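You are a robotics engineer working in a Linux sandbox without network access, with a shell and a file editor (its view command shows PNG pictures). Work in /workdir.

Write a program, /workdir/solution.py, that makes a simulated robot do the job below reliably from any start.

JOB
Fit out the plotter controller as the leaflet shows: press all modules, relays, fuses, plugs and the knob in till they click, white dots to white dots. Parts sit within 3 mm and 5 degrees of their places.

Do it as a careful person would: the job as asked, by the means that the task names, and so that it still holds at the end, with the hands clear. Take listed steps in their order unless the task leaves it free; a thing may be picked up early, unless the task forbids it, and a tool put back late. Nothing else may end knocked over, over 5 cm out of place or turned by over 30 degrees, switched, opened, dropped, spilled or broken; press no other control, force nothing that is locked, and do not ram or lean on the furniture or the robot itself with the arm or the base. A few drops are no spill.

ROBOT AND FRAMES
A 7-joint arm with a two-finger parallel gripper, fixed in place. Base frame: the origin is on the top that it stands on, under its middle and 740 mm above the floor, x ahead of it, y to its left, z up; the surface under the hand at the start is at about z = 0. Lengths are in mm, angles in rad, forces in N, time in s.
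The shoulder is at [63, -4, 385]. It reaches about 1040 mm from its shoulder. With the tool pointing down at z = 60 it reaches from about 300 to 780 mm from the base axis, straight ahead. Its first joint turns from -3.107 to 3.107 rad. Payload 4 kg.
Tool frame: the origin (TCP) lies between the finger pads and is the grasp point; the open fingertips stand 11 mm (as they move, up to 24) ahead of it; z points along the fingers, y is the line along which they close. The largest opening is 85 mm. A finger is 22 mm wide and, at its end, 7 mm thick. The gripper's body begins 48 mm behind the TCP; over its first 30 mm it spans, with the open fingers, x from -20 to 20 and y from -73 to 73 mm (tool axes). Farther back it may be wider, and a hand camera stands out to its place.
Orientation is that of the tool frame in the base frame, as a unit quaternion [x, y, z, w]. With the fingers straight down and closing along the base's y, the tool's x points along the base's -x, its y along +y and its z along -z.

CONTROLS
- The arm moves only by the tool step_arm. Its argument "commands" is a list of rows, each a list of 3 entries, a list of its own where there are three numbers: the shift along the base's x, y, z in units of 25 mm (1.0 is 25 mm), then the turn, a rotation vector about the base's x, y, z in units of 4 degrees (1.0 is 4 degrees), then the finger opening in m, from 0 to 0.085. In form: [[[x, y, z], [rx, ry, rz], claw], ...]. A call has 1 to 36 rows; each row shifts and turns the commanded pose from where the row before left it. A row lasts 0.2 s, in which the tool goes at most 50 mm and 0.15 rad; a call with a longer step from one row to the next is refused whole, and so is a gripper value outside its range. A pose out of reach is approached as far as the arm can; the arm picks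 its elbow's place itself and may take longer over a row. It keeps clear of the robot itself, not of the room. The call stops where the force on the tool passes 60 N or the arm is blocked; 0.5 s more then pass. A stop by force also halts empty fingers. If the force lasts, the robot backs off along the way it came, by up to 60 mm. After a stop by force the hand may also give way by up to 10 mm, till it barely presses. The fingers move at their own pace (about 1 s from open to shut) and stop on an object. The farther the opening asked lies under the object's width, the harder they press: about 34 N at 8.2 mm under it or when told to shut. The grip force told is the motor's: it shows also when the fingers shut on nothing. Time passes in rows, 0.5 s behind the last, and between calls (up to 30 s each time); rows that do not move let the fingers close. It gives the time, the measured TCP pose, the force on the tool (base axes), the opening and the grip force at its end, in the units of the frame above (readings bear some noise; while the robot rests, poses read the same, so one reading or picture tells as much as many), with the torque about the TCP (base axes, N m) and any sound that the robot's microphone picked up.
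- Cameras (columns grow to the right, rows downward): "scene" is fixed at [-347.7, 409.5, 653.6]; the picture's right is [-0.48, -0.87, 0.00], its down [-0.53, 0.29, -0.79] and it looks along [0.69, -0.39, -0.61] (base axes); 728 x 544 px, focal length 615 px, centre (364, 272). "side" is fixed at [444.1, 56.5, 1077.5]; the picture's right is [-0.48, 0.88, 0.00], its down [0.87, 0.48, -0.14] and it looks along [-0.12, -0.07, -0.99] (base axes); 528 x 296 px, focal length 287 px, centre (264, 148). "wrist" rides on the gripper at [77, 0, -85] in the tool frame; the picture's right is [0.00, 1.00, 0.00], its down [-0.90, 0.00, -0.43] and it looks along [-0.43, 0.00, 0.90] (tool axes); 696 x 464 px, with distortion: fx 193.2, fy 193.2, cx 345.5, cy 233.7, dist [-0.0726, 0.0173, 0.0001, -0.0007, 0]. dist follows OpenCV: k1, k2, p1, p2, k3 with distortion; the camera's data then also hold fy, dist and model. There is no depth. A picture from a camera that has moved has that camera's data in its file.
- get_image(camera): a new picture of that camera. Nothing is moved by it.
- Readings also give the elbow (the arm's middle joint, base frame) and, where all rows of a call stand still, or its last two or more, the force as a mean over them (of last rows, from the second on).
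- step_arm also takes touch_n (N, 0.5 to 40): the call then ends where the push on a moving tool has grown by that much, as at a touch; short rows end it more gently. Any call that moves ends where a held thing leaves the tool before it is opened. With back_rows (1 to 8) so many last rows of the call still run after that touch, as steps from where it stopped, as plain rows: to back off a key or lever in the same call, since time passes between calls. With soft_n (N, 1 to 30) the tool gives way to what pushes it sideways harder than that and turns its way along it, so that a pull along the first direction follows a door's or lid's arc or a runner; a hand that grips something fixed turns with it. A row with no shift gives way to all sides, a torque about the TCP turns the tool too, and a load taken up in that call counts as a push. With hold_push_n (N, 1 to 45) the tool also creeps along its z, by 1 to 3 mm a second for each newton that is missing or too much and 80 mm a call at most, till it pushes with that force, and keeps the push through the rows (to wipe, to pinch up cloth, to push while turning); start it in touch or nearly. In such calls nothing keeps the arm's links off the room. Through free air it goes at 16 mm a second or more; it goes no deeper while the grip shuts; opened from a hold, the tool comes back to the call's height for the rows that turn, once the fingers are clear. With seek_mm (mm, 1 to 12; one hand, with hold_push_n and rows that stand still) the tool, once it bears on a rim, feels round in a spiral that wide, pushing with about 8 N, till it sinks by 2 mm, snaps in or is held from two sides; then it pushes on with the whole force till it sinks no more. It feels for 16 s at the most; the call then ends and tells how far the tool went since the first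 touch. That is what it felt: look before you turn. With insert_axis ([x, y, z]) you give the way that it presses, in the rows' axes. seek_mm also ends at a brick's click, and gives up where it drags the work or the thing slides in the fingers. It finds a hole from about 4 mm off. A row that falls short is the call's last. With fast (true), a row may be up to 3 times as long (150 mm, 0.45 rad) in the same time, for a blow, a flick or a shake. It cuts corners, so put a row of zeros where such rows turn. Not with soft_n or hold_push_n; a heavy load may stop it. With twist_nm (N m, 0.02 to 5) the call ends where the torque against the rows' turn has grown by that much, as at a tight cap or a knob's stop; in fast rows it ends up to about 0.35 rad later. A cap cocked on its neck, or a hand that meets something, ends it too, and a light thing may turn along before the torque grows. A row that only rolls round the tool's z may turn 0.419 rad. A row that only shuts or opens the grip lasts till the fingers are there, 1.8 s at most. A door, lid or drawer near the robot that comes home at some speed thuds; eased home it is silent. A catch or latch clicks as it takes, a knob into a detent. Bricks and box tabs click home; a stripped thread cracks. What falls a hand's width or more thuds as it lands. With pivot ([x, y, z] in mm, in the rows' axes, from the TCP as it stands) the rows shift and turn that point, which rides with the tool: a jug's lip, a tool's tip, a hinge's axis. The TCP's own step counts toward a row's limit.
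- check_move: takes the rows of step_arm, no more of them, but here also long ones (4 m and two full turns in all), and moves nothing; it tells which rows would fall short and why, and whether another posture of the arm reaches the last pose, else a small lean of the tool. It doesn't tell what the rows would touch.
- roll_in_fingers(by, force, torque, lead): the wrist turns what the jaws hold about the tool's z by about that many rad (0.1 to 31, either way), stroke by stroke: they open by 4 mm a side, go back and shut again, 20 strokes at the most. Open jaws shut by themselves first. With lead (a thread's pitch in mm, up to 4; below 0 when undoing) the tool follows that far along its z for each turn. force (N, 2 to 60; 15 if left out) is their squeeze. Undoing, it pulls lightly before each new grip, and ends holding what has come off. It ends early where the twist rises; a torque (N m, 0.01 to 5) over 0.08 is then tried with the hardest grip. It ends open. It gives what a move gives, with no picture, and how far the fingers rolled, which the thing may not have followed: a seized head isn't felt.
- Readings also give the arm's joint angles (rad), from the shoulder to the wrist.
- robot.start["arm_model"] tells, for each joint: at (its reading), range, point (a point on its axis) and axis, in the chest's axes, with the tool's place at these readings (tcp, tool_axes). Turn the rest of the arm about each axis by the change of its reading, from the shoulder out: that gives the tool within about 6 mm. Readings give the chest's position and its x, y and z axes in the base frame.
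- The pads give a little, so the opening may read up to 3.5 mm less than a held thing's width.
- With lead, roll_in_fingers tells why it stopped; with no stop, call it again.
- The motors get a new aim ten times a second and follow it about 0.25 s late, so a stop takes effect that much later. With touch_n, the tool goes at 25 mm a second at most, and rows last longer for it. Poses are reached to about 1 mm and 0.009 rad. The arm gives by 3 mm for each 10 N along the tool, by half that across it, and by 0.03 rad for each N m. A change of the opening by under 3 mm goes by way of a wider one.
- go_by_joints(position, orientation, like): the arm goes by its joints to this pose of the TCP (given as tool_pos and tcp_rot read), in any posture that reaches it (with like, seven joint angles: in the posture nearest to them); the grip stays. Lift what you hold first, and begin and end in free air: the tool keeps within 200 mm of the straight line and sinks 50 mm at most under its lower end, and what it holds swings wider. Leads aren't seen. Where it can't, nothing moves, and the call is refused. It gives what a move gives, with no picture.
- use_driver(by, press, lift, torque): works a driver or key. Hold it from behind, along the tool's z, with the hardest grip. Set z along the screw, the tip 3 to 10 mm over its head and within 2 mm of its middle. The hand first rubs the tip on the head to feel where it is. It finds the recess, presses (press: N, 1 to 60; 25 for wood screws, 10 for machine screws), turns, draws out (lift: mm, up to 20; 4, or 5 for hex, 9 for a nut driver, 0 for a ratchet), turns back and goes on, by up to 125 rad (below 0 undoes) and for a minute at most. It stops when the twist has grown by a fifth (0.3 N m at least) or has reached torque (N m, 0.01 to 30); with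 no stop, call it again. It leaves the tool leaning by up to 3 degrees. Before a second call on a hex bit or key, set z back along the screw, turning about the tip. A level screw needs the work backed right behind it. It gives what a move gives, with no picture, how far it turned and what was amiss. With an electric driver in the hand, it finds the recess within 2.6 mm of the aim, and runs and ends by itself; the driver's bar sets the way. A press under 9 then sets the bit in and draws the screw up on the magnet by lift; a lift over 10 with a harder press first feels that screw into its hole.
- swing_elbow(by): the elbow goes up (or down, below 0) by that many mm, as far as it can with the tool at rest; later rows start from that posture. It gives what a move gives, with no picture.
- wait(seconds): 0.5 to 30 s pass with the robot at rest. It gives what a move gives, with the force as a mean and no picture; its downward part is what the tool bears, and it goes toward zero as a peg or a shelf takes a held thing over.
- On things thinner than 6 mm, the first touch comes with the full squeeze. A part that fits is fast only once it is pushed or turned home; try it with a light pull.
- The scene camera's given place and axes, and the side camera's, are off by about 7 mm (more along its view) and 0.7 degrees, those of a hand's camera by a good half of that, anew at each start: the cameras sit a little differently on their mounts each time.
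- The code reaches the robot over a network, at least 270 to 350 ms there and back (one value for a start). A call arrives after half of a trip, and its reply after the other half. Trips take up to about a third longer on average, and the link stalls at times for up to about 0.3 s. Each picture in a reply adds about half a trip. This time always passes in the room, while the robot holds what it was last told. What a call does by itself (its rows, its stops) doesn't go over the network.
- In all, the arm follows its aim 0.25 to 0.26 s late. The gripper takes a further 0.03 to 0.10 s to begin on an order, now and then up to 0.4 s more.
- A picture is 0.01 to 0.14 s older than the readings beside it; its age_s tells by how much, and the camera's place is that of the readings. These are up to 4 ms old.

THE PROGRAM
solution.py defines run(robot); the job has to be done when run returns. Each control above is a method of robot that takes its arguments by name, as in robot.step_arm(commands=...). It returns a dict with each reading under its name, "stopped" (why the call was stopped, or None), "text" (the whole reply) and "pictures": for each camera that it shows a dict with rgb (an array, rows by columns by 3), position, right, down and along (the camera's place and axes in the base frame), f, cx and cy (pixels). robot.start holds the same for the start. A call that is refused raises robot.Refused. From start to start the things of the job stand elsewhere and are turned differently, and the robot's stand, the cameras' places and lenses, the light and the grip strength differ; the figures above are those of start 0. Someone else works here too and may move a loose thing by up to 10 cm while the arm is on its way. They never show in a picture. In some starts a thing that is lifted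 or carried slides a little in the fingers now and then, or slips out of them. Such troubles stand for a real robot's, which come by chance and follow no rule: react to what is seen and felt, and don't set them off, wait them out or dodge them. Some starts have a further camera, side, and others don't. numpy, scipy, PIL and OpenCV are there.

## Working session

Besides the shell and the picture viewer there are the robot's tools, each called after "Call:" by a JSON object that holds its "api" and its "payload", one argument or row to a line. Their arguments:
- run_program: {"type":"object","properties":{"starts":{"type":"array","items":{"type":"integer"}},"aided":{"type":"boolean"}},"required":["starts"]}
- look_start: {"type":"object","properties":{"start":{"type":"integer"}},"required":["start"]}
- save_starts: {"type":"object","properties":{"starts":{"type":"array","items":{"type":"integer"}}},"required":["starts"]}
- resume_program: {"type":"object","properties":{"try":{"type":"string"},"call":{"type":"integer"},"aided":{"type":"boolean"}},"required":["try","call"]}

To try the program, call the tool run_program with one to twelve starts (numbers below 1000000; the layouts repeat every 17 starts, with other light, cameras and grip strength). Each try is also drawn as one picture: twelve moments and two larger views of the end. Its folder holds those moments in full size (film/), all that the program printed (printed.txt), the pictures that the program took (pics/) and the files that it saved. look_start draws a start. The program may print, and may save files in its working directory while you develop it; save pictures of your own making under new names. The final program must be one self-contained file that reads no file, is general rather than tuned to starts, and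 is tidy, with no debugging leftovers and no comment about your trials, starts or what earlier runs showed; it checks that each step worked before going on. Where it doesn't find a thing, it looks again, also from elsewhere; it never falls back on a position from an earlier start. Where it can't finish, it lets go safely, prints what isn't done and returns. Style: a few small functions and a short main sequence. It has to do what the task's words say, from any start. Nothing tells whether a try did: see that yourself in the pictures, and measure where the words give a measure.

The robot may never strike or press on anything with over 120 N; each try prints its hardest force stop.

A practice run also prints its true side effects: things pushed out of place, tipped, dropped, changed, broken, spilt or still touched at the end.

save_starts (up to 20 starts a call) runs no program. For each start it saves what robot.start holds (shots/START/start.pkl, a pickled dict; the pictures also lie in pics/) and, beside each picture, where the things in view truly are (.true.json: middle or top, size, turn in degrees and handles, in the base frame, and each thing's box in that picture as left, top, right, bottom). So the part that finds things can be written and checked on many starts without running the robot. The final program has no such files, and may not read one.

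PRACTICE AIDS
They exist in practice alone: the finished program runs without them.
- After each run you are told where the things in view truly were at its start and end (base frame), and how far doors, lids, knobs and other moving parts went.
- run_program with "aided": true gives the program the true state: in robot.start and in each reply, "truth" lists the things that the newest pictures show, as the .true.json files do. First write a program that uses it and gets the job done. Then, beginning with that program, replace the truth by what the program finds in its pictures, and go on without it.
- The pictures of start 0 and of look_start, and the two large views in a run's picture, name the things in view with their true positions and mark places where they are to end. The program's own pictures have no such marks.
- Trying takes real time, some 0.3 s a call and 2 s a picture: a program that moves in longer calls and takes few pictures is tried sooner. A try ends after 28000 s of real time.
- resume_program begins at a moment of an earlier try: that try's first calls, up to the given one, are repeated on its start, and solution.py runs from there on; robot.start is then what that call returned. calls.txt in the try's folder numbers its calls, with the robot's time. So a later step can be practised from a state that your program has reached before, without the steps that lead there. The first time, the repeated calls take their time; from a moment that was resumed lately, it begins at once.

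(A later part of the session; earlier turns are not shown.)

```bash
cd /workdir && cat src/i_job.py dev/trace.py dev/hooks.py
```

```text
# ---------------------------------------------------------------- handling the parts

class Fitter:
    """Picks parts up, puts them down, drags them and presses them in."""

    def __init__(self, bench):
        self.bench, self.arm = bench, bench.arm
        self.grasp, self.taken_from, self.setbacks = None, None, 0

    def hover(self, tools, hand, without=None):
        """Takes the hand above the handiest of these poses, and returns its index."""
        costs, postures = access(self.arm, tools, hand.boxes(), self.bench.obstacles(without))
        for best in np.argsort(costs)[:min(4, np.isfinite(costs).sum())]:
            with contextlib.suppress(NoWay):
                self.arm.travel(HOVER @ tools[best], postures[best], self.bench.obstacles() + self.bench.unseen)
                return best
        raise NoWay('the place is out of reach')

    def hover_part(self, poses, without=None):
        """The same for poses of the part in its grasp; returns the chosen one."""
        tools = np.reshape(poses, (-1, 4, 4)) @ self.grasp.hold
        return poses[self.hover(tools, hand_model(self.grasp.width, SWEEP), without)]

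    def confirm(self, part, pose):
        """Checks from close by that the part still lies there, and returns its pose put right."""
        model = part.kind.model
        patches = [Patch(self.bench.look(), part.middle, model.radius + 8, 0.5)]
        found, _ = refine(model, pose, patches, FLAT[:2], (1.5, 1, 1, 0.7, 0.7, 0.5))
        before, after = (match_of(model, each, patches) for each in (pose, found))
        correction = (found - pose)[:3, 3] * np.clip(4 * (after - before), 0.3, 1)
        if after < 0.35 or np.linalg.norm(correction) > 3:
            raise Setback(f'the {part.kind.name} is no longer where it was')
        return shift(correction) @ pose

    def pick_up(self, part, grasp):
        arm, model, self.grasp = self.arm, part.kind.model, grasp
        arm.set_fingers(grasp.width + SWEEP + 0.5)
        pose = self.hover_part(part.pose @ turn(Z, part.kind.spins), part)
        self.bench.lose(part)
        arm.glide(shift(25 * Z) @ pose @ grasp.hold, touch_n=6)
        pose = self.taken_from = self.confirm(part, pose)
        arm.settle(pose @ grasp.hold, touch_n=6)
        if np.linalg.norm(step_between(arm.pose, pose @ grasp.hold)[:3]) > 2:
            raise Setback('the fingers met something')
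        arm.set_fingers(0)
        miss = apply(inverse(arm.pose) @ pose, [model.middle]) - apply(inverse(grasp.hold), [model.middle])
        if arm.opening < 2.5:
            raise Setback(f'the fingers missed the {part.kind.name}')
        square = part.sure and -3.5 < arm.opening - grasp.width < 2.2
        arm.held = Part(part.kind, shift(miss[0] * (1, 0, 1)) @ inverse(grasp.hold), float(square))
        arm.glide(shift(6 * Z) @ arm.aim, rest=3)
        if arm.force[2] < -2:
            arm.glide(shift(-6 * Z) @ arm.aim)
            arm.held = None
            raise Setback('the fingers caught something else')
        arm.glide(shift(-6 * Z) @ HOVER @ arm.aim)

    def let_go(self):
        """Opens the fingers if they are shut, and lifts them if they are low."""
        arm = self.arm
        arm.held = None
        if arm.asked == 0 and arm.opening > 1:
            arm.set_fingers(arm.opening + SWEEP - 0.5)
        if arm.pose[2, 3] < 130:
            arm.glide(HOVER @ arm.aim)

    def put_down(self, goals):
        arm, part = self.arm, self.arm.held
        pose = self.hover_part(goals)
        arm.settle(shift(8 * Z) @ pose @ inverse(part.pose), touch_n=6)
        arm.glide(shift(-14 * Z) @ arm.aim, pace=0.8, touch_n=2.5)
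        miss = step_between(pose, arm.pose @ part.pose)[:3]
        self.bench.last_seen = pose[:3, 3]
        if part.sure and abs(miss[2]) < 2.5:
            self.bench.loose.append(Part(part.kind, shift(miss * (1, 1, 0)) @ pose))
        self.let_go()

    def drag(self, part):
        """Slides the part toward open space under a fingertip."""
        arm = self.arm
        tools, way = choose_drag(arm, part, self.bench.obstacles(part))
        arm.set_fingers(0)
        tool = tools[self.hover(tools, hand_model(0), part)]
        self.bench.lose(part)
        arm.settle(shift(6 * Z) @ tool, touch_n=4)
        arm.glide(shift(-8.5 * Z) @ arm.aim, pace=0.8, touch_n=2)
        if arm.stopped:
            arm.glide(shift(-1 * Z) @ arm.aim)
            arm.glide(shift(way) @ arm.aim, pace=2.5, touch_n=8)
        self.let_go()

    def press_in(self):
        arm, bench, part = self.arm, self.bench, self.arm.held
        if not part.sure:
            raise Setback(f'the {part.kind.name} sits askew in the fingers')
        seat = self.hover_part(bench.seats(part.kind))
        if not bench.check_board(bench.look()):
            seat = self.hover_part(bench.seats(part.kind))
        stroke, clicks = part.kind.socket.high[2] - part.kind.seat + 3, arm.clicks
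        arm.settle(shift(stroke * Z) @ seat @ inverse(part.pose), touch_n=8)
        arm.glide(shift(-(stroke + 9) * Z) @ arm.aim, pace=1.0, touch_n=20)
        if arm.clicks == clicks:
            arm.glide(shift(4 * Z) @ arm.aim)
            arm.send([np.zeros(6)] * 20, hold_push_n=22, seek_mm=5, insert_axis=[0, 0, -1])
            arm.aim = arm.pose
        if arm.clicks == clicks:
            raise Setback(f'the {part.kind.name} did not click')
        bench.fitted.append(Part(part.kind, seat))
        self.setbacks = 0
        self.let_go()

    def recover(self):
        """After a setback: gets the hand empty and clear. What it held will be looked at anew."""
        arm, bench = self.arm, self.bench
        bench.last_seen = arm.pose[:3, 3]
        if arm.held:
            arm.held.match = 0
            arm.glide(HOVER @ arm.aim)
            for goals in [*lay_bys(bench, arm.held.kind, bench.obstacles()), [self.taken_from]]:
                with contextlib.suppress(NoWay):
                    return self.put_down(goals)
            arm.glide(shift(-arm.pose[2, 3] * Z) @ arm.aim, touch_n=3)
        self.let_go()

    def advance(self, part):
        """Fits the part or, if no grasp allows that, moves it to where it is easier to take."""
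        bench, obstacles = self.bench, self.bench.obstacles(part, 1 + self.setbacks % 3)
        if part.sure and (grasp := choose_grasp(self.arm, part, bench.seats(part.kind), obstacles, firm=True)):
            self.pick_up(part, grasp)
            return self.press_in()
        for goals in lay_bys(bench, part.kind, obstacles):
            if grasp := choose_grasp(self.arm, part, goals, obstacles):
                self.pick_up(part, grasp)
                return self.put_down(goals)
        self.drag(part)

    def fit_all(self, kind):
        """Fills the sockets of this kind, as far as it can."""
        bench, self.setbacks = self.bench, 0
        for _ in range(10 + 6 * len(kind.places)):
            if not bench.seats(kind) or self.setbacks > 6:
                return
            try:
                if kind in bench.missing(kind.colour):
                    bench.search(kind)
                self.advance(bench.next_part(kind))
            except Setback as setback:
                print(setback)
                self.setbacks += 1
                with contextlib.suppress(Setback):
                    self.recover()


def survey(bench):
    """Finds the workplace and the parts; tells whether it could."""
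    for _ in range(3):
        try:
            bench.explore()
            bench.search_table([*HUES, 'black'])
            return True
        except Setback as setback:
            print(setback)
    return False


def run(robot):
    bench = Bench(Arm(robot))
    if survey(bench):
        fitter = Fitter(bench)
        for kind in LEAFLET_ORDER:
            fitter.fit_all(kind)
    bench.arm.glide(shift(60 * Z) @ bench.arm.aim)
    for kind in LEAFLET_ORDER:
        if lacking := len(kind.places) - sum(part.kind is kind for part in bench.fitted):
            print(f'Not fitted: {lacking} x {kind.name}')
import builtins as _bi
def print(*a): log('!!',*a)
def _wrap(owner,name,before=None,after=None):
    f=getattr(owner,name) if owner else globals()[name]
    def g(*a,**k):
        if before: before(*a,**k)
        t=_time.process_time();r=f(*a,**k)
        if after: after(r,round(_time.process_time()-t,1),*a,**k)
        return r
    setattr(owner,name,g) if owner else globals().__setitem__(name,g)
def _tag(t): SPY.tag=t;log('>>',t)
def _true(p):
    T=[t for t in SPY.truth if 'centre' in t and max(t['size'])<60]
    if not T: return ''
    t=min(T,key=lambda t:np.linalg.norm(t['centre']-p));return f"TRUE {t['name']} {t['centre']} {t['yaw']} {t['tilt']}" if np.linalg.norm(t['centre']-p)<40 else 'TRUE none'
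def _desc(p): return f"{p.kind.name} {p.middle.round(1)} yaw {heading(p.pose[:3,0]):.1f} up {p.pose[2,:3]} m {p.match:.2f} lead {p.lead:.1f}"
def _state(b):
    _pk.dump(dict(board=b.board,trays=b.trays,frame=b.frame,furniture=[p for _,p in b.furniture],mount=b.arm.mount,gains=b.arm.gains,held=b.arm.held and (LEAFLET_ORDER.index(b.arm.held.kind),b.arm.held.pose),
      **{k:[(LEAFLET_ORDER.index(p.kind),p.pose) for p in getattr(b,k)] for k in('loose','fitted')}),open(f'state{SPY.k:04d}.pkl','wb'))
_wrap(Bench,'explore',lambda s:_tag('explore'),lambda r,t,s:(log('board',xyy(s.board),'mount',step_between(CAMERA_MOUNT,s.arm.mount),'frame',xyy(s.frame),s.arm.gains,t),_state(s)))
_wrap(Bench,'search_table',lambda s,c:_tag('survey'),lambda r,t,s,*a:_state(s))
_wrap(Bench,'search_board',lambda s,c:_tag('boardsearch'))
_wrap(Bench,'inspect',lambda s,p,c:_tag(f'inspect {c} {p.round()}'))
_wrap(None,'recognise',None,lambda r,t,k,v,*a:log('  rec',len(v),_desc(r),t,_true(r.middle)))
_wrap(None,'fit_marks',None,lambda r,t,v,b,*a,**k:log('  marks',len(r[2]),step_between(b,r[0])[[0,1,5]]))
_wrap(None,'choose_grasp',None,lambda r,t,a,p,g,o,firm=False:log('  grasp',firm,len(g),r and (f'{r.width:.1f}',r.hold[:3,2],apply(r.hold,[tip_reach(r.width)*Z])[0]),t))
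_wrap(Fitter,'advance',lambda s,p:(_state(s.bench),log('==',_desc(p))))
_wrap(Fitter,'pick_up',lambda s,p,g:_tag('pick '+p.kind.name),lambda r,t,s,p,g:(_state(s.bench),log('  held',s.arm.held.middle)))
_wrap(Bench,'search_near',lambda s,c,p:_tag(f'near {p}'))
_wrap(Fitter,'drag',lambda s,p:_tag('drag'))
_wrap(None,'choose_drag',None,lambda r,t,*a:log('  drag',r[1],'lean',lean_of(r[0][0,2,2]).round(),t))
_wrap(Fitter,'confirm',None,lambda r,t,s,p,q:log('  confirm',(r-q)[:2,3]))
_wrap(Fitter,'put_down',lambda s,g:_tag('put'))
_wrap(Fitter,'press_in',lambda s:_tag('press '+s.arm.held.kind.name),lambda r,t,s:log('++ fitted',s.bench.fitted[-1].kind.name))
def _inhand(r,t,s,*a):
    assert _time.time()-_T0<4200,'dev time limit'
    if s.held and SPY.truth:
        P=s.pose@s.held.pose;m=apply(P,[s.held.kind.model.middle])[0];t=min(SPY.truth,key=lambda t:np.linalg.norm(t['centre']-m)+99*(max(t['size'])>60));d=(t['centre']-m)@s.pose[:3,:3]
        dt=t['tilt']-np.degrees(np.arccos(np.clip(P[2,2],-1,1)))
        if 1.3<np.linalg.norm(d)<22 or abs(dt)>3 and np.linalg.norm(d)<22: log('      SLID',d.round(1),round(dt))
_wrap(Arm,'read',None,_inhand)
_run=run
def run(robot):
    try: _run(Spy(robot))
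    except Exception: log('CRASH',_tb.format_exc());raise
    finally: log('cpu',round(_time.process_time()),'real',round(_time.time()-_T0))

import pickle as _pk, time as _time, traceback as _tb
np.set_printoptions(precision=2, suppress=True, linewidth=200)
_T0=_time.time()
def log(*a):
    with open('log.txt','a') as f: f.write(' '.join(map(str,a))+'\n')
class Spy:
    """wraps the robot: logs calls, saves pictures"""
    def __init__(s,robot):
        s.r=robot;s.start=robot.start;s.Refused=robot.Refused;s.n=0;s.k=0;s.last=robot.start;s.tag='';s.truth=robot.start.get('truth',[])
        globals()['SPY']=s
    def __getattr__(s,name):
        def call(**kw):
            s.k+=1
            try: r=getattr(s.r,name)(**kw)
            except s.Refused as e:
                log(f'    #{s.k}',name,'REFUSED',e,{k:np.round(v,2) for k,v in kw.items() if k!='commands'});raise
            s.truth=r.get('truth',s.truth)
            if name=='get_image':
                d=dict(r);d['state']={k:v for k,v in s.last.items() if k not in('pictures','truth','arm_model')};d['tag']=s.tag;d['call']=s.k
                d['pictures']={c:{k:v for k,v in p.items() if k!='rgb'} for c,p in r['pictures'].items()}
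                _pk.dump(d,open(f'shot{s.n:03d}.pkl','wb'));log(f'    #{s.k} shot {s.n}',s.tag);s.n+=1
            elif 'tool_pos' in r:
                s.last=r
                extra=[l for l in r['text'].split('\n') if l.split(':')[0] not in('time','tool_pos','tcp_rot','ft_force','mean force','torque','grip_width','finger_force','joint angles','elbow','chest position','chest axes',"joints allow a turn about the tool's z of")]
                o={k:v for k,v in kw.items() if k not in('commands','position','orientation','like')}
                dq=f"dq {np.abs(np.array(r['joint angles'])-kw['like']).max():.2f} q {np.array(r['joint angles'])}" if 'like' in kw else f"d {np.sum([c[0] for c in kw['commands']],0)*25} g{kw['commands'][-1][2]*1000:.1f}" if 'commands' in kw else ''
                log(f'    #{s.k}',name[:4],f"t{r['time']:.0f}/{_time.time()-_T0:.0f}",dq,o or '','->',r['tool_pos'],'F',r.get('mean force',r['ft_force']),'w',r['grip_width'],r['finger_force'],*extra)
            return r
        return call
def xyy(P): return np.r_[P[:2,3],heading(P[:3,0])]
```

```bash
cd /workdir && for s in 1 7 15 4; do echo "=== $s"; grep -e '^!!' -e INJECT -e '^++' -e cpu runs/016_start$s/log.txt | cut -c1-150 | tr '\n' ';' ; echo; grep -c SLID runs/016_start$s/log.txt; done; grep -n -i 'force' runs/016_start4/log.txt | cut -c1-330
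```

```text
=== 1
INJECT [-1.66 -2.03  0.  ];++ fitted motor plug;INJECT [-1.19 -3.86  0.  ];++ fitted motor plug;INJECT [ 1.62 -3.94  0.  ];++ fitted motor plug;INJECT [ 0.01 -2.34  0.  ];++ fitted motor plug;INJECT [ 1.84 -0.9   0.  ];++ fitted power plug;INJECT [ 4.16 -0.37  0.  ];!! the driver did not click;++ fitted driver;INJECT [ 1.42 -2.77  0.  ];!! the driver did not click;++ fitted driver;INJECT [-2.05 -0.69  0.  ];++ fitted driver;INJECT [-1.27  1.83  0.  ];!! the driver did not click;++ fitted driver;INJECT [-0.7   3.47  0.  ];++ fitted yellow fuse;INJECT [-1.92 -3.83  0.  ];++ fitted red fuse;INJECT [-0.72  4.1   0.  ];!! the processor did not click;++ fitted processor;INJECT [-0.67  2.78  0.  ];!! the display did not click;++ fitted display;INJECT [2.09 2.31 0.  ];!! the relay did not click;++ fitted relay;INJECT [-2.34  1.89  0.  ];!! the relay did not click;++ fitted relay;INJECT [-2.28 -2.96  0.  ];++ fitted knob;cpu 288 real 2630;
170
=== 7
INJECT [-1.09  2.    0.  ];++ fitted motor plug;INJECT [-2.24  1.69  0.  ];++ fitted motor plug;INJECT [-0.81 -4.02  0.  ];++ fitted motor plug;INJECT [-1.63  2.32  0.  ];++ fitted motor plug;INJECT [ 2.18 -0.95  0.  ];++ fitted power plug;INJECT [-1.87 -1.75  0.  ];!! the driver did not click;++ fitted driver;INJECT [-3.97 -0.99  0.  ];++ fitted driver;INJECT [-1.61  4.15  0.  ];!! the driver did not click;++ fitted driver;INJECT [ 0.81 -4.21  0.  ];!! the driver did not click;++ fitted driver;INJECT [ 3.64 -0.98  0.  ];++ fitted yellow fuse;INJECT [-2.27  0.91  0.  ];++ fitted red fuse;INJECT [ 3.28 -2.23  0.  ];!! the processor did not click;++ fitted processor;INJECT [ 0.32 -2.36  0.  ];!! the display did not click;++ fitted display;INJECT [ 1.76 -0.98  0.  ];!! the relay did not click;++ fitted relay;INJECT [-1.8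  -3.55  0.  ];!! the relay did not click;++ fitted relay;INJECT [ 1.22 -2.73  0.  ];++ fitted knob;cpu 292 real 2601;
179
=== 15
++ fitted motor plug;++ fitted motor plug;++ fitted motor plug;++ fitted motor plug;++ fitted power plug;++ fitted driver;++ fitted driver;++ fitted driver;++ fitted driver;++ fitted yellow fuse;++ fitted red fuse;!! the processor slipped out of the fingers;++ fitted processor;++ fitted display;++ fitted relay;++ fitted relay;++ fitted knob;cpu 203 real 1575;
9
=== 4
++ fitted motor plug;++ fitted motor plug;++ fitted motor plug;++ fitted motor plug;++ fitted power plug;++ fitted driver;++ fitted driver;++ fitted driver;++ fitted driver;++ fitted yellow fuse;++ fitted red fuse;++ fitted processor;++ fitted display;++ fitted relay;++ fitted relay;++ fitted knob;cpu 222 real 1834;
0
9:    #8 go_b t26/64 dq 0.60 q [-2.04  0.26  0.05  1.71  0.05  1.12 -0.66]  -> [-154.3, -355.1, 361.2] F [0.5, 0.3, -0.6] w 85.3 0.1 stops so far: 1, the hardest at 70 N stopped: the force on the tool passed its limit at 70 N (the readings are from after the stop); the commanded pose is now the measured one
11:    #10 go_b t31/66 dq 0.62 q [-2.02  0.27  0.07  1.69  0.02  1.12 -0.85]  -> [-149.3, -366.5, 364.5] F [-0.1, 0.0, 0.1] w 85.3 0.2 stops so far: 2, the hardest at 70 N stopped: the force on the tool passed its limit at 68 N (the readings are from after the stop); the commanded pose is now the measured one
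13:    #12 go_b t34/68 dq 0.48 q [-1.8   0.25  0.11  1.87  0.42  0.88 -1.28]  -> [-171.9, -371.6, 341.5] F [19.0, -6.5, -0.1] w 85.3 0.1 stops so far: 3, the hardest at 82 N stopped: the force on the tool passed its limit at 82 N (the readings are from after the stop); the commanded pose is now the measured one
15:    #14 go_b t39/71 dq 0.41 q [-1.94  0.19  0.08  1.96  0.36  0.77 -0.9 ]  -> [-189.4, -342.8, 336.8] F [0.4, 0.3, -1.7] w 85.3 0.1 stops so far: 4, the hardest at 82 N stopped: the force on the tool passed its limit at 72 N (the readings are from after the stop); the commanded pose is now the measured one
23:    #22 go_b t60/81 dq 0.28 q [-1.87  0.26  0.05  1.94  0.57  0.99 -1.72]  -> [-199.3, -302.5, 335.6] F [0.7, -1.1, -1.1] w 85.3 0.0 stops so far: 6, the hardest at 82 N stopped: the force on the tool passed its limit at 64 N (the readings are from after the stop); the commanded pose is now the measured one
29:    #28 go_b t74/88 dq 0.65 q [-1.83  0.15  0.48  1.73 -0.2   1.21 -1.34]  -> [-149.6, -328.3, 400.7] F [0.1, 0.3, -1.5] w 85.3 0.1 stops so far: 9, the hardest at 82 N stopped: the force on the tool passed its limit at 60 N (the readings are from after the stop); the commanded pose is now the measured one
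304:    #249 step t729/896 d [  0.    0.  -19.1] g0.0 {'touch_n': 20} -> [397.7, -202.7, 57.4] F [0.6, 0.2, 1.4] w 12.3 37.4 heard: snap stops so far: 10, the hardest at 82 N stopped in row 21: the force on the tool changed by as much as was asked; the commanded pose now lies on the row's line, as far along as the tool got
327:    #264 step t766/917 d [  0.   0. -14.] g0.0 {'touch_n': 2.5} -> [564.1, 31.5, 25.4] F [-0.4, -0.8, 1.1] w 20.5 37.8 stops so far: 10, the hardest at 82 N stopped in row 14: the force on the tool changed by as much as was asked; the commanded pose now lies on the row's line, as far along as the tool got
355:    #285 step t809/941 d [  0.    0.  -19.1] g0.0 {'touch_n': 20} -> [391.2, -161.2, 57.1] F [-0.2, 0.3, 1.0] w 12.5 38.5 heard: snap stops so far: 10, the hardest at 82 N stopped in row 20: the force on the tool changed by as much as was asked; the commanded pose now lies on the row's line, as far along as the tool got
382:    #304 step t851/964 d [  0.   0. -14.] g0.0 {'touch_n': 2.5} -> [551.9, 29.2, 25.8] F [-2.0, 1.3, 0.8] w 20.5 37.5 stops so far: 10, the hardest at 82 N stopped in row 14: the force on the tool changed by as much as was asked; the commanded pose now lies on the row's line, as far along as the tool got
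410:    #325 step t896/988 d [  0.    0.  -19.1] g0.0 {'touch_n': 20} -> [378.6, -77.5, 57.6] F [-0.1, -0.3, 0.3] w 12.4 38.2 heard: snap stops so far: 10, the hardest at 82 N stopped in row 20: the force on the tool changed by as much as was asked; the commanded pose now lies on the row's line, as far along as the tool got
438:    #344 step t935/1006 d [  0.   0. -14.] g0.0 {'touch_n': 2.5} -> [566.6, 5.0, 28.3] F [-1.0, 0.8, 1.0] w 20.3 37.7 stops so far: 10, the hardest at 82 N stopped in row 14: the force on the tool changed by as much as was asked; the commanded pose now lies on the row's line, as far along as the tool got
471:    #370 step t987/1033 d [  0.   0. -14.] g0.0 {'touch_n': 2.5} -> [553.4, 29.5, 25.5] F [0.5, -0.1, 0.3] w 20.4 37.8 stops so far: 10, the hardest at 82 N stopped in row 12: the force on the tool changed by as much as was asked; the commanded pose now lies on the row's line, as far along as the tool got
499:    #391 step t1030/1057 d [  0.    0.  -19.1] g0.0 {'touch_n': 20} -> [384.8, -118.7, 58.0] F [0.2, 0.0, 0.3] w 12.4 37.9 heard: snap stops so far: 10, the hardest at 82 N stopped in row 18: the force on the tool changed by as much as was asked; the commanded pose now lies on the row's line, as far along as the tool got
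531:    #415 step t1076/1085 d [  0.    0.  -19.1] g0.0 {'touch_n': 20} -> [370.3, -38.2, 58.4] F [-0.5, 0.1, 2.2] w 15.1 37.0 heard: snap stops so far: 10, the hardest at 82 N stopped in row 18: the force on the tool changed by as much as was asked; the commanded pose now lies on the row's line, as far along as the tool got
557:    #433 step t1113/1110 d [  0.    0.  -18.1] g0.0 {'touch_n': 20} -> [438.6, -195.8, 57.4] F [0.1, -0.2, 1.8] w 11.8 38.0 heard: snap stops so far: 10, the hardest at 82 N stopped in row 20: the force on the tool changed by as much as was asked; the commanded pose now lies on the row's line, as far along as the tool got
574:    #441 step t1133/1121 d [ 0.   0.  -8.5] g0.0 {'touch_n': 2} -> [829.6, -441.6, 47.0] F [0.2, 0.5, 0.8] w 0.0 30.3 stops so far: 10, the hardest at 82 N stopped in row 12: the force on the tool changed by as much as was asked; the commanded pose now lies on the row's line, as far along as the tool got
623:    #480 step t1241/1201 d [  0.   0. -14.] g0.0 {'touch_n': 2.5} -> [564.1, 14.6, 34.2] F [0.4, 0.1, 1.6] w 12.2 37.8 stops so far: 10, the hardest at 82 N stopped in row 13: the force on the tool changed by as much as was asked; the commanded pose now lies on the row's line, as far along as the tool got
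649:    #499 step t1278/1241 d [  0.    0.  -18.1] g0.0 {'touch_n': 20} -> [433.7, -154.1, 58.0] F [-0.4, -1.5, 0.1] w 12.2 37.6 heard: snap stops so far: 10, the hardest at 82 N stopped in row 20: the force on the tool changed by as much as was asked; the commanded pose now lies on the row's line, as far along as the tool got
677:    #519 step t1322/1282 d [  0.    0.  -18.1] g0.0 {'touch_n': 20} -> [426.5, -112.7, 57.8] F [-0.8, -2.5, 1.3] w 12.1 37.5 heard: snap stops so far: 10, the hardest at 82 N stopped in row 18: the force on the tool changed by as much as was asked; the commanded pose now lies on the row's line, as far along as the tool got
701:    #535 step t1358/1320 d [  0.    0.  -18.1] g0.0 {'touch_n': 20} -> [420.3, -71.4, 58.3] F [0.5, -0.1, 0.3] w 11.8 37.5 heard: snap stops so far: 10, the hardest at 82 N stopped in row 19: the force on the tool changed by as much as was asked; the commanded pose now lies on the row's line, as far along as the tool got
723:    #549 step t1391/1349 d [  0.   0. -14.] g0.0 {'touch_n': 2.5} -> [431.3, -150.2, 70.1] F [-0.2, 0.3, 0.1] w 18.7 38.2 stops so far: 10, the hardest at 82 N stopped in row 13: the force on the tool changed by as much as was asked; the commanded pose now lies on the row's line, as far along as the tool got
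774:    #585 step t1468/1431 d [ 0.   0.  -8.5] g0.0 {'touch_n': 2} -> [125.3, -396.2, 28.9] F [0.2, 0.4, -0.1] w 0.0 27.7 stops so far: 10, the hardest at 82 N stopped in row 10: the force on the tool changed by as much as was asked; the commanded pose now lies on the row's line, as far along as the tool got
819:    #619 step t1541/1512 d [  0.   0. -14.] g0.0 {'touch_n': 2.5} -> [437.3, -196.5, 70.2] F [0.3, -0.1, 0.6] w 19.1 37.9 stops so far: 10, the hardest at 82 N stopped in row 13: the force on the tool changed by as much as was asked; the commanded pose now lies on the row's line, as far along as the tool got
848:    #641 step t1589/1562 d [  0.   0. -18.] g0.0 {'touch_n': 20} -> [414.9, -31.4, 55.3] F [-0.4, -0.6, 1.5] w 18.8 37.9 heard: snap stops so far: 10, the hardest at 82 N stopped in row 20: the force on the tool changed by as much as was asked; the commanded pose now lies on the row's line, as far along as the tool got
872:    #657 step t1624/1598 d [  0.    0.  -18.2] g0.0 {'touch_n': 20} -> [492.0, -184.0, 54.3] F [0.0, 0.6, -0.3] w 18.0 37.9 heard: snap stops so far: 10, the hardest at 82 N stopped in row 20: the force on the tool changed by as much as was asked; the commanded pose now lies on the row's line, as far along as the tool got
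906:    #683 step t1672/1659 d [  0.    0.  -17.7] g0.0 {'touch_n': 20} -> [483.6, -129.1, 55.7] F [0.8, 0.8, 1.0] w 27.9 37.7 heard: snap stops so far: 10, the hardest at 82 N stopped in row 18: the force on the tool changed by as much as was asked; the commanded pose now lies on the row's line, as far along as the tool got
935:    #704 step t1730/1731 d [  0.    0.  -17.8] g0.0 {'touch_n': 20} -> [469.0, -21.4, 56.2] F [0.3, -0.2, 0.0] w 14.8 37.8 heard: snap stops so far: 10, the hardest at 82 N stopped in row 18: the force on the tool changed by as much as was asked; the commanded pose now lies on the row's line, as far along as the tool got
968:    #729 step t1781/1790 d [  0.    0.  -17.8] g0.0 {'touch_n': 20} -> [474.4, -53.4, 55.7] F [-1.4, 0.2, 1.4] w 18.8 37.5 heard: snap stops so far: 10, the hardest at 82 N stopped in row 19: the force on the tool changed by as much as was asked; the commanded pose now lies on the row's line, as far along as the tool got
991:    #744 step t1812/1830 d [  0.   0. -22.] g0.0 {'touch_n': 20} -> [478.7, -83.4, 60.6] F [-1.0, 0.7, 0.2] w 17.5 37.4 heard: snap stops so far: 10, the hardest at 82 N stopped in row 22: the force on the tool changed by as much as was asked; the commanded pose now lies on the row's line, as far along as the tool got
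```

```bash
cd /workdir && head -48 runs/016_start4/log.txt | cut -c1-260; ls runs/016_start4/ | head -5; ls runs/016_start4/pics | head; ls runs/016_start4/film; head -12 runs/014_start4/log.txt | cut -c1-200; grep '^board' runs/014_start4/log.txt
```

```text
>> explore
    #1 shot 0 explore
    #2 shot 1 explore
    #3 step t2/3 d [ 0.   0.  66.3] g85.0  -> [341.5, -421.4, 360.9] F [-0.6, 0.3, -1.0] w 85.3 0.1
    #4 shot 2 explore
    #5 go_b t20/60 dq 0.07 q [-0.99  0.02  0.07  2.01 -0.01  1.11 -1.73]  -> [204.8, -254.0, 358.7] F [0.4, -0.5, 0.8] w 85.3 0.2
    #6 shot 3 explore
    #7 go_b t24/63 dq 0.07 q [-1.76  0.22  0.1   1.74 -0.02  1.18 -0.92]  -> [-44.6, -371.5, 366.5] F [-0.6, 0.5, 0.0] w 85.3 0.0
    #8 go_b t26/64 dq 0.60 q [-2.04  0.26  0.05  1.71  0.05  1.12 -0.66]  -> [-154.3, -355.1, 361.2] F [0.5, 0.3, -0.6] w 85.3 0.1 stops so far: 1, the hardest at 70 N stopped: the force on the tool passed its limit at 70 N (the readings are from after the sto
    #9 go_b t28/65 dq 0.04 q [-1.73  0.22  0.14  1.74 -0.03  1.18 -0.92]  -> [-44.6, -371.2, 367.3] F [0.0, -0.2, -0.8] w 85.3 0.0 stops so far: 1, the hardest at 70 N
    #10 go_b t31/66 dq 0.62 q [-2.02  0.27  0.07  1.69  0.02  1.12 -0.85]  -> [-149.3, -366.5, 364.5] F [-0.1, 0.0, 0.1] w 85.3 0.2 stops so far: 2, the hardest at 70 N stopped: the force on the tool passed its limit at 68 N (the readings are from after the st
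    #11 go_b t32/67 dq 0.04 q [-1.7   0.22  0.19  1.74 -0.04  1.18 -0.91]  -> [-44.1, -370.5, 367.6] F [0.1, -0.2, 1.0] w 85.3 0.2 stops so far: 2, the hardest at 70 N
    #12 go_b t34/68 dq 0.48 q [-1.8   0.25  0.11  1.87  0.42  0.88 -1.28]  -> [-171.9, -371.6, 341.5] F [19.0, -6.5, -0.1] w 85.3 0.1 stops so far: 3, the hardest at 82 N stopped: the force on the tool passed its limit at 82 N (the readings are from after the 
    #13 go_b t36/69 dq 0.04 q [-1.66  0.22  0.23  1.74 -0.04  1.18 -0.9 ]  -> [-44.7, -369.9, 367.8] F [0.1, 0.5, -0.4] w 85.3 0.0 stops so far: 3, the hardest at 82 N
    #14 go_b t39/71 dq 0.41 q [-1.94  0.19  0.08  1.96  0.36  0.77 -0.9 ]  -> [-189.4, -342.8, 336.8] F [0.4, 0.3, -1.7] w 85.3 0.1 stops so far: 4, the hardest at 82 N stopped: the force on the tool passed its limit at 72 N (the readings are from after the st
    #15 go_b t41/72 dq 0.03 q [-1.68  0.21  0.2   1.75 -0.04  1.18 -0.92]  -> [-44.0, -369.1, 367.1] F [0.0, -0.1, -0.8] w 85.3 0.1 stops so far: 4, the hardest at 82 N
    #16 go_b t44/74 dq 0.27 q [-2.04  0.32  0.05  1.61  0.02  1.17 -1.71]  -> [-159.6, -383.2, 365.3] F [0.6, -0.8, -1.4] w 85.3 0.1 stops so far: 5, the hardest at 82 N stopped: the arm was blocked (hand on something outside); the commanded pose is now the me
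    #17 go_b t47/75 dq 0.01 q [-1.69  0.21  0.19  1.75 -0.03  1.18 -0.92]  -> [-42.8, -369.2, 367.3] F [-0.8, 0.1, -0.1] w 85.3 0.1 stops so far: 5, the hardest at 82 N
    #18 go_b t50/76 dq 0.23 q [-2.1   0.21  0.04  1.78  0.    1.11 -1.28]  -> [-149.9, -327.7, 360.6] F [47.6, -28.3, 4.3] w 85.3 0.0 stops so far: 5, the hardest at 82 N
    #19 go_b t52/77 dq 0.02 q [-1.67  0.21  0.21  1.75 -0.04  1.18 -0.92]  -> [-42.8, -369.3, 367.6] F [0.9, 0.2, 0.2] w 85.3 0.2 stops so far: 5, the hardest at 82 N
    #20 go_b t55/79 dq 0.23 q [-2.03  0.07  0.03  2.13  0.52  0.79 -1.26]  -> [-196.3, -256.2, 336.0] F [35.9, -20.8, 4.4] w 85.3 0.0 stops so far: 5, the hardest at 82 N
    #21 go_b t57/79 dq 0.01 q [-1.66  0.21  0.21  1.75 -0.04  1.18 -0.92]  -> [-42.7, -368.2, 367.6] F [0.0, -0.1, 0.8] w 85.3 0.1 stops so far: 5, the hardest at 82 N
    #22 go_b t60/81 dq 0.28 q [-1.87  0.26  0.05  1.94  0.57  0.99 -1.72]  -> [-199.3, -302.5, 335.6] F [0.7, -1.1, -1.1] w 85.3 0.0 stops so far: 6, the hardest at 82 N stopped: the force on the tool passed its limit at 64 N (the readings are from after the s
    #23 go_b t63/82 dq 0.01 q [-1.67  0.21  0.2   1.75 -0.04  1.18 -0.92]  -> [-42.5, -367.6, 367.2] F [0.5, -0.4, -0.2] w 85.3 0.2 stops so far: 6, the hardest at 82 N
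    #24 go_b t65/84 dq 0.28 q [-1.97  0.23  0.04  1.62  0.12  1.12 -1.12]  -> [-163.2, -393.5, 406.4] F [1.3, -0.2, 0.4] w 85.3 0.1 stops so far: 7, the hardest at 82 N stopped: the arm was blocked (hand on something outside); the commanded pose is now the mea
    #25 go_b t67/85 dq 0.01 q [-1.67  0.21  0.21  1.75 -0.04  1.18 -0.91]  -> [-43.2, -367.2, 367.9] F [-0.6, 0.4, 0.4] w 85.3 0.1 stops so far: 7, the hardest at 82 N
    #26 go_b t69/86 dq 0.33 q [-1.93  0.31  0.11  1.48  0.01  1.19 -1.44]  -> [-157.2, -433.7, 413.2] F [3.5, -1.4, 2.8] w 85.3 0.0 stops so far: 8, the hardest at 82 N stopped: the arm was blocked (hand on something outside); the commanded pose is now the mea
    #27 go_b t72/87 dq 0.01 q [-1.68  0.21  0.2   1.75 -0.04  1.18 -0.92]  -> [-43.0, -367.4, 367.9] F [-0.1, -1.0, 0.6] w 85.3 0.0 stops so far: 8, the hardest at 82 N
    #28 go_b t74/88 dq 0.65 q [-1.83  0.15  0.48  1.73 -0.2   1.21 -1.34]  -> [-149.6, -328.3, 400.7] F [0.1, 0.3, -1.5] w 85.3 0.1 stops so far: 9, the hardest at 82 N stopped: the force on the tool passed its limit at 60 N (the readings are from after the st
    #29 go_b t76/89 dq 0.02 q [-1.66  0.21  0.22  1.75 -0.04  1.18 -0.91]  -> [-42.8, -367.0, 367.8] F [0.6, 0.4, -0.1] w 85.3 0.2 stops so far: 9, the hardest at 82 N
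    #30 go_b t78/90 dq 0.60 q [-1.81  0.17  0.46  1.71 -0.16  1.2  -1.57]  -> [-157.5, -333.9, 398.6] F [1.2, -0.6, 1.8] w 85.3 0.2 stops so far: 10, the hardest at 82 N stopped: the arm was blocked; the commanded pose is now the measured one
    #31 go_b t81/92 dq 0.02 q [-1.64  0.21  0.25  1.75 -0.04  1.18 -0.91]  -> [-42.7, -366.9, 367.5] F [-1.1, 0.8, -0.2] w 85.3 0.1 stops so far: 10, the hardest at 82 N
    #32 go_b t84/93 dq 0.26 q [-1.94 -0.07  0.1   1.9   0.44  1.16 -1.2 ]  -> [-199.7, -239.7, 443.4] F [31.8, -13.9, -13.5] w 85.3 0.0 stops so far: 10, the hardest at 82 N
    #33 go_b t86/94 dq 0.07 q [-1.69  0.21  0.18  1.75 -0.03  1.18 -0.93]  -> [-42.4, -366.7, 367.1] F [1.5, 0.4, 0.2] w 85.3 0.1 stops so far: 10, the hardest at 82 N
    #34 go_b t88/95 dq 0.12 q [-2.17  0.15  0.02  1.51 -0.05  1.48 -1.25]  -> [-143.2, -318.5, 462.7] F [36.2, -16.8, -14.3] w 85.3 0.0 stops so far: 10, the hardest at 82 N
    #35 go_b t90/96 dq 0.03 q [-1.67  0.22  0.2   1.75 -0.03  1.19 -0.93]  -> [-42.2, -366.3, 366.6] F [-0.2, -0.1, -0.3] w 85.3 0.1 stops so far: 10, the hardest at 82 N
    #36 go_b t93/98 dq 0.18 q [-1.91  0.13  0.06  1.7   0.42  1.3  -1.59]  -> [-195.1, -292.9, 438.0] F [33.0, -13.4, -14.7] w 85.3 0.1 stops so far: 10, the hardest at 82 N
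    #37 go_b t96/98 dq 0.01 q [-1.66  0.22  0.21  1.75 -0.03  1.19 -0.93]  -> [-41.6, -366.5, 365.9] F [-0.2, -0.1, 0.7] w 85.3 0.0 stops so far: 10, the hardest at 82 N
    #38 go_b t98/100 dq 0.07 q [-1.94  0.13  0.07  1.79  0.17  0.92 -0.51]  -> [-167.8, -383.5, 403.9] F [0.2, 0.2, 1.1] w 85.3 0.1 stops so far: 10, the hardest at 82 N
    #39 shot 4 explore
    #40 go_b t100/102 dq 0.12 q [-1.96 -0.02  0.12  2.04  0.    1.12 -0.37]  -> [-74.3, -242.0, 358.8] F [-0.3, -0.3, -0.1] w 85.3 0.1 stops so far: 10, the hardest at 82 N
    #41 shot 5 explore
    #42 go_b t128/210 dq 0.01 q [-1.38  0.4   0.07  2.   -0.45  0.95 -0.43]  -> [210.8, -315.4, 251.1] F [0.4, -0.7, 0.0] w 85.3 0.1 stops so far: 10, the hardest at 82 N
    #43 go_b t131/211 dq 0.01 q [-0.81  0.83 -0.01  1.95 -0.9   0.78 -0.5 ]  -> [442.3, -149.1, 121.4] F [0.2, 0.7, -0.4] w 85.3 0.1 stops so far: 10, the hardest at 82 N
    #44 shot 6 explore
    #45 go_b t135/214 dq 0.08 q [-0.2   0.78 -0.01  2.28  0.08  0.09  0.47]  -> [374.9, -63.0, 62.2] F [0.5, -1.1, 0.1] w 85.3 0.1 stops so far: 10, the hardest at 82 N
    #46 shot 7 explore
    #47 go_b t138/216 dq 0.01 q [-0.12  0.77 -0.02  1.98  0.12  0.56  0.36]  -> [417.4, -54.4, 92.9] F [-0.8, 0.0, 0.7] w 85.3 0.1 stops so far: 10, the hardest at 82 N
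calls.txt
film
film.png
log.txt
pics
000_scene.json
000_scene.png
000_side.json
000_side.png
000_wrist.json
000_wrist.png
001_scene.json
001_scene.png
002_wrist.json
002_wrist.png
00_0s.png
01_47s.png
02_96s.png
03_177s.png
04_287s.png
05_414s.png
06_653s.png
07_899s.png
08_1108s.png
09_1300s.png
10_1602s.png
11_1818s.png
>> explore
    #1 shot 0 explore
    #2 step t2/3 d [ 0.   0.  66.3] g85.0  -> [341.9, -421.6, 361.3] F [-0.6, 0.3, -1.0] w 85.3 0.1
    #3 shot 1 explore
    #4 go_b t18/40 dq 0.02 q [-0.67  0.48  0.07  1.09 -0.03  1.58 -2.14]  -> [447.9, -327.1, 451.5] F [0.4, -0.5, 0.7] w 85.3 0.2
    #5 go_b t21/41 dq 0.01 q [-0.19  0.86 -0.01  0.64 -0.34  1.64 -1.58]  -> [700.5, -13.0, 389.7] F [-0.4, 0.3, -1.2] w 85.3 0.1
    #6 shot 2 explore
    #7 go_b t24/44 dq 0.03 q [-0.72  0.48  0.03  1.26 -0.26  1.56 -0.99]  -> [453.0, -247.2, 409.9] F [-0.4, 0.1, -0.1] w 85.3 0.1
    #8 go_b t27/45 dq 0.00 q [-1.27  0.1   0.01  1.88 -0.16  1.48 -0.43]  -> [176.1, -211.5, 389.9] F [0.0, -0.2, -0.7] w 85.3 0.0
    #9 shot 3 explore
    #10 go_b t30/48 dq 0.00 q [-0.54  0.3   0.    1.61 -0.33  1.37 -1.11]  -> [437.8, -112.3, 389.6] F [1.0, 0.0, 0.6] w 85.3 0.0
    #11 shot 4 explore
board [ 438.54 -114.72   98.46] mount [-3.35  5.72  2.86  0.37  0.19 -0.09] frame [ 891.08 -178.09 -179.33] [0.9  0.97 1.15] 31.7
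```

```bash
cd /workdir && cat viz.py mont.py | head -80; cat t6.py | head -40; python3 -c "
from PIL import Image
ims=[Image.open(f'runs/016_start4/pics/{n}.png') for n in ('001_scene','002_wrist','003_wrist','004_wrist')]
W=Image.new('RGB',(1456,1008))
for i,m in enumerate(ims): W.paste(m,(728*(i%2),544*(i//2)))
W.save('tmp/a.png')"
```

```text
from lib import *
import geo,pickle,glob,time,sys
from mont import mont
np.set_printoptions(precision=2,suppress=True,linewidth=170)
def bgr(v): return np.ascontiguousarray(np.clip(v.rgb if hasattr(v,'rgb') else v,0,255).astype(np.uint8)[...,::-1])
def wire(im,project,boxes,col=(0,0,255),scale=1):
    C=grid((-1,1),(-1,1),(-1,1))
    for P,h in zip(boxes.poses,boxes.halves):
        c=apply(P,C*h)
        for i in range(8):
            for b in (1,2,4):
                if not i&b:
                    px=project(c[i]+np.linspace(0,1,12)[:,None]*(c[i|b]-c[i]))
                    cv2.polylines(im,[np.int32(np.clip((px+.5)*scale-.5,-5000,5000)*16)],False,col,1,cv2.LINE_AA,4)
    return im
def xyy(P): return np.r_[P[:2,3],heading(P[:3,0])]
def load_run(run,s):
    """list of dicts with picture (rgb), state, tag, truth"""
    d=f'/workdir/runs/{run:03d}_start{s}'
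    fs=sorted(glob.glob(d+'/shot*.pkl'));ps=[p for p in sorted(glob.glob(d+'/pics/*_wrist.png'),key=lambda p:int(p.split('/')[-1].split('_')[0])) if not p.split('/')[-1].startswith('000_')]
    out=[]
    for i,f in enumerate(fs):
        r=pickle.load(open(f,'rb'));p=r['pictures'].get('wrist')
        if p is None: continue
        if 'rgb' not in p: r['png']=ps[len(out)]
        r['pic']=p;out.append(r)
    return out
def view_of(r,mount=CAMERA_MOUNT):
    p=dict(r['pic'])
    if 'rgb' not in p: p['rgb']=cv2.imread(r['png'])[...,::-1]
    return View(p,r['state']['grip_width'] if 'state' in r else 85,mount)
class _R:
    def __init__(s,start): s.start=start
def bench_of(run,s,call):
    import types
    fs=sorted(glob.glob(f'/workdir/runs/{run:03d}_start{s}/state*.pkl'));f=[f for f in fs if int(f[-8:-4])<=call][-1];S=pickle.load(open(f,'rb'))
    arm=Arm(_R(pickle.load(open(f'/workdir/shots/{s%17}/start.pkl','rb'))));b=Bench(arm)
    b.board,b.trays,b.frame=S['board'],S['trays'],S['frame'];b.furniture=list(zip((LEAFLET,LEAFLET_STAND,BIN,WALLS),S['furniture']))
    arm.mount,arm.gains=S['mount'],S['gains'];b.unseen=TABLE.boxes(shift(30*Z))
    b.loose,b.fitted=([Part(LEAFLET_ORDER[k],p) for k,p in S[n]] for n in('loose','fitted'))
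    if S['held']: arm.held=Part(LEAFLET_ORDER[S['held'][0]],S['held'][1])
    return b
def topview(b,centre,half=80,px=400,extra=()):
    im=np.full((px,px,3),255,np.uint8);k=px/2/half
    pr=lambda p:np.c_[(p[:,0]-centre[0])*k+px/2,px/2-(p[:,1]-centre[1])*k]
    wire(im,pr,b.obstacles(margin=0),(90,90,90))
    for p in b.loose: wire(im,pr,p.kind.model.boxes(p.pose),(0,0,255))
    for e in extra: wire(im,pr,e,(255,0,0))
    return im
def world_bench(s):
    B,T,L,N,parts=pickle.load(open(f'/workdir/tmp/world{s}.pkl','rb'))
    b=Bench(Arm(_R(pickle.load(open(f'/workdir/shots/{s}/start.pkl','rb')))));b.board,b.trays=B,T;b.frame=L@shift(apply(inverse(L),[N[:3,3]])[0]*X)
    b.furniture=[(LEAFLET,L@LEAFLET_LEAN),(LEAFLET_STAND,L),(BIN,N),(WALLS,make_pose(L[:3,:3],N[:3,3]))];b.unseen=TABLE.boxes(shift(30*Z))
    b.loose=[Part(LEAFLET_ORDER[k],p) for k,p in parts];return b
import sys,cv2,numpy as np
def mont(ims,cols,scale=1.0,labels=None):
    h=max(i.shape[0] for i in ims);w=max(i.shape[1] for i in ims)
    h=int(h*scale);w=int(w*scale)
    rows=(len(ims)+cols-1)//cols
    M=np.zeros((rows*h,cols*w,3),np.uint8)
    for k,i in enumerate(ims):
        if i.ndim==2: i=cv2.cvtColor(i,cv2.COLOR_GRAY2BGR)
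        if scale!=1: i=cv2.resize(i,(int(i.shape[1]*scale),int(i.shape[0]*scale)),interpolation=cv2.INTER_AREA if scale<1 else cv2.INTER_CUBIC)
        i=i.copy()
        if labels: cv2.putText(i,str(labels[k]),(3,12),0,0.42,(0,255,255),1)
        M[k//cols*h:k//cols*h+i.shape[0],k%cols*w:k%cols*w+i.shape[1]]=i
    return M
if __name__=='__main__':
    out,cols,scale=sys.argv[1],int(sys.argv[2]),float(sys.argv[3])
    fs=sys.argv[4:]
    cv2.imwrite(out,mont([cv2.imread(f) for f in fs],cols,scale,[f[-28:] for f in fs]))
from viz import *
import re,itertools as it
def outline(model,pose,patches):
    a=b=0
    for p in patches:
        own=edges((p.cast(model,pose)[1]>=0)[...,None],0.1)*p.free
        a+=(own*edges(p.rgb@CONTRAST,2)).sum();b+=np.hypot(*own).sum()
    return a/(b+1)
for s in map(int,sys.argv[1:]):
    R=load_run(14,s);b=bench_of(14,s,260);b.loose=[];b.fitted=[];seen=[];n=0
    for tag,g in it.groupby(R,lambda r:r['tag']):
        g=list(g)
        if not tag.startswith('inspect'): continue
        col=tag.split()[1];spot=np.array(re.findall(r'-?\d+',tag),float)
        if any(np.linalg.norm(spot-q)<10 for q in seen) or g[0]['call']>260 and col!='black': continue
        n+=1
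        if col!='black' and n%3: continue
        seen.append(spot);V=[view_of(r,b.arm.mount) for r in g[:3]]
        for v in V: v.rgb*=b.arm.gains;v.things+=b.things();v.mask(STAND,np.eye(4))
        T=[t for r in g for t in r['truth'] if np.linalg.norm(t['centre']-spot)<20]
        o=[]
        for k in LEAFLET_ORDER:
            if k.colour==col:
                p=recognise(k,V,spot);pt=[Patch(v,p.middle,k.model.radius+6,.7) for v in V];bx=k.model.boxes(p.pose)
                o.append(f'{k.name[:7]} m{p.match:.2f} l{p.lead:.0f} o{outline(k.model,p.pose,pt):.2f} z{heights(bx.poses,bx.halves)[0].min():.0f}')
        print(s,T[0]['name'].split()[1] if T else '-',*o,sep=' | ',flush=True)Traceback (most recent call last):
  File "<string>", line 3, in <module>
    ims=[Image.open(f'runs/016_start4/pics/{n}.png') for n in ('001_scene','002_wrist','003_wrist','004_wrist')]
         ~~~~~~~~~~^^^^^^^^^^^^^^^^^^^^^^^^^^^^^^^^^
    fp = builtins.open(filename, "rb")
FileNotFoundError: [Errno 2] No such file or directory: 'runs/016_start4/pics/003_wrist.png'
```

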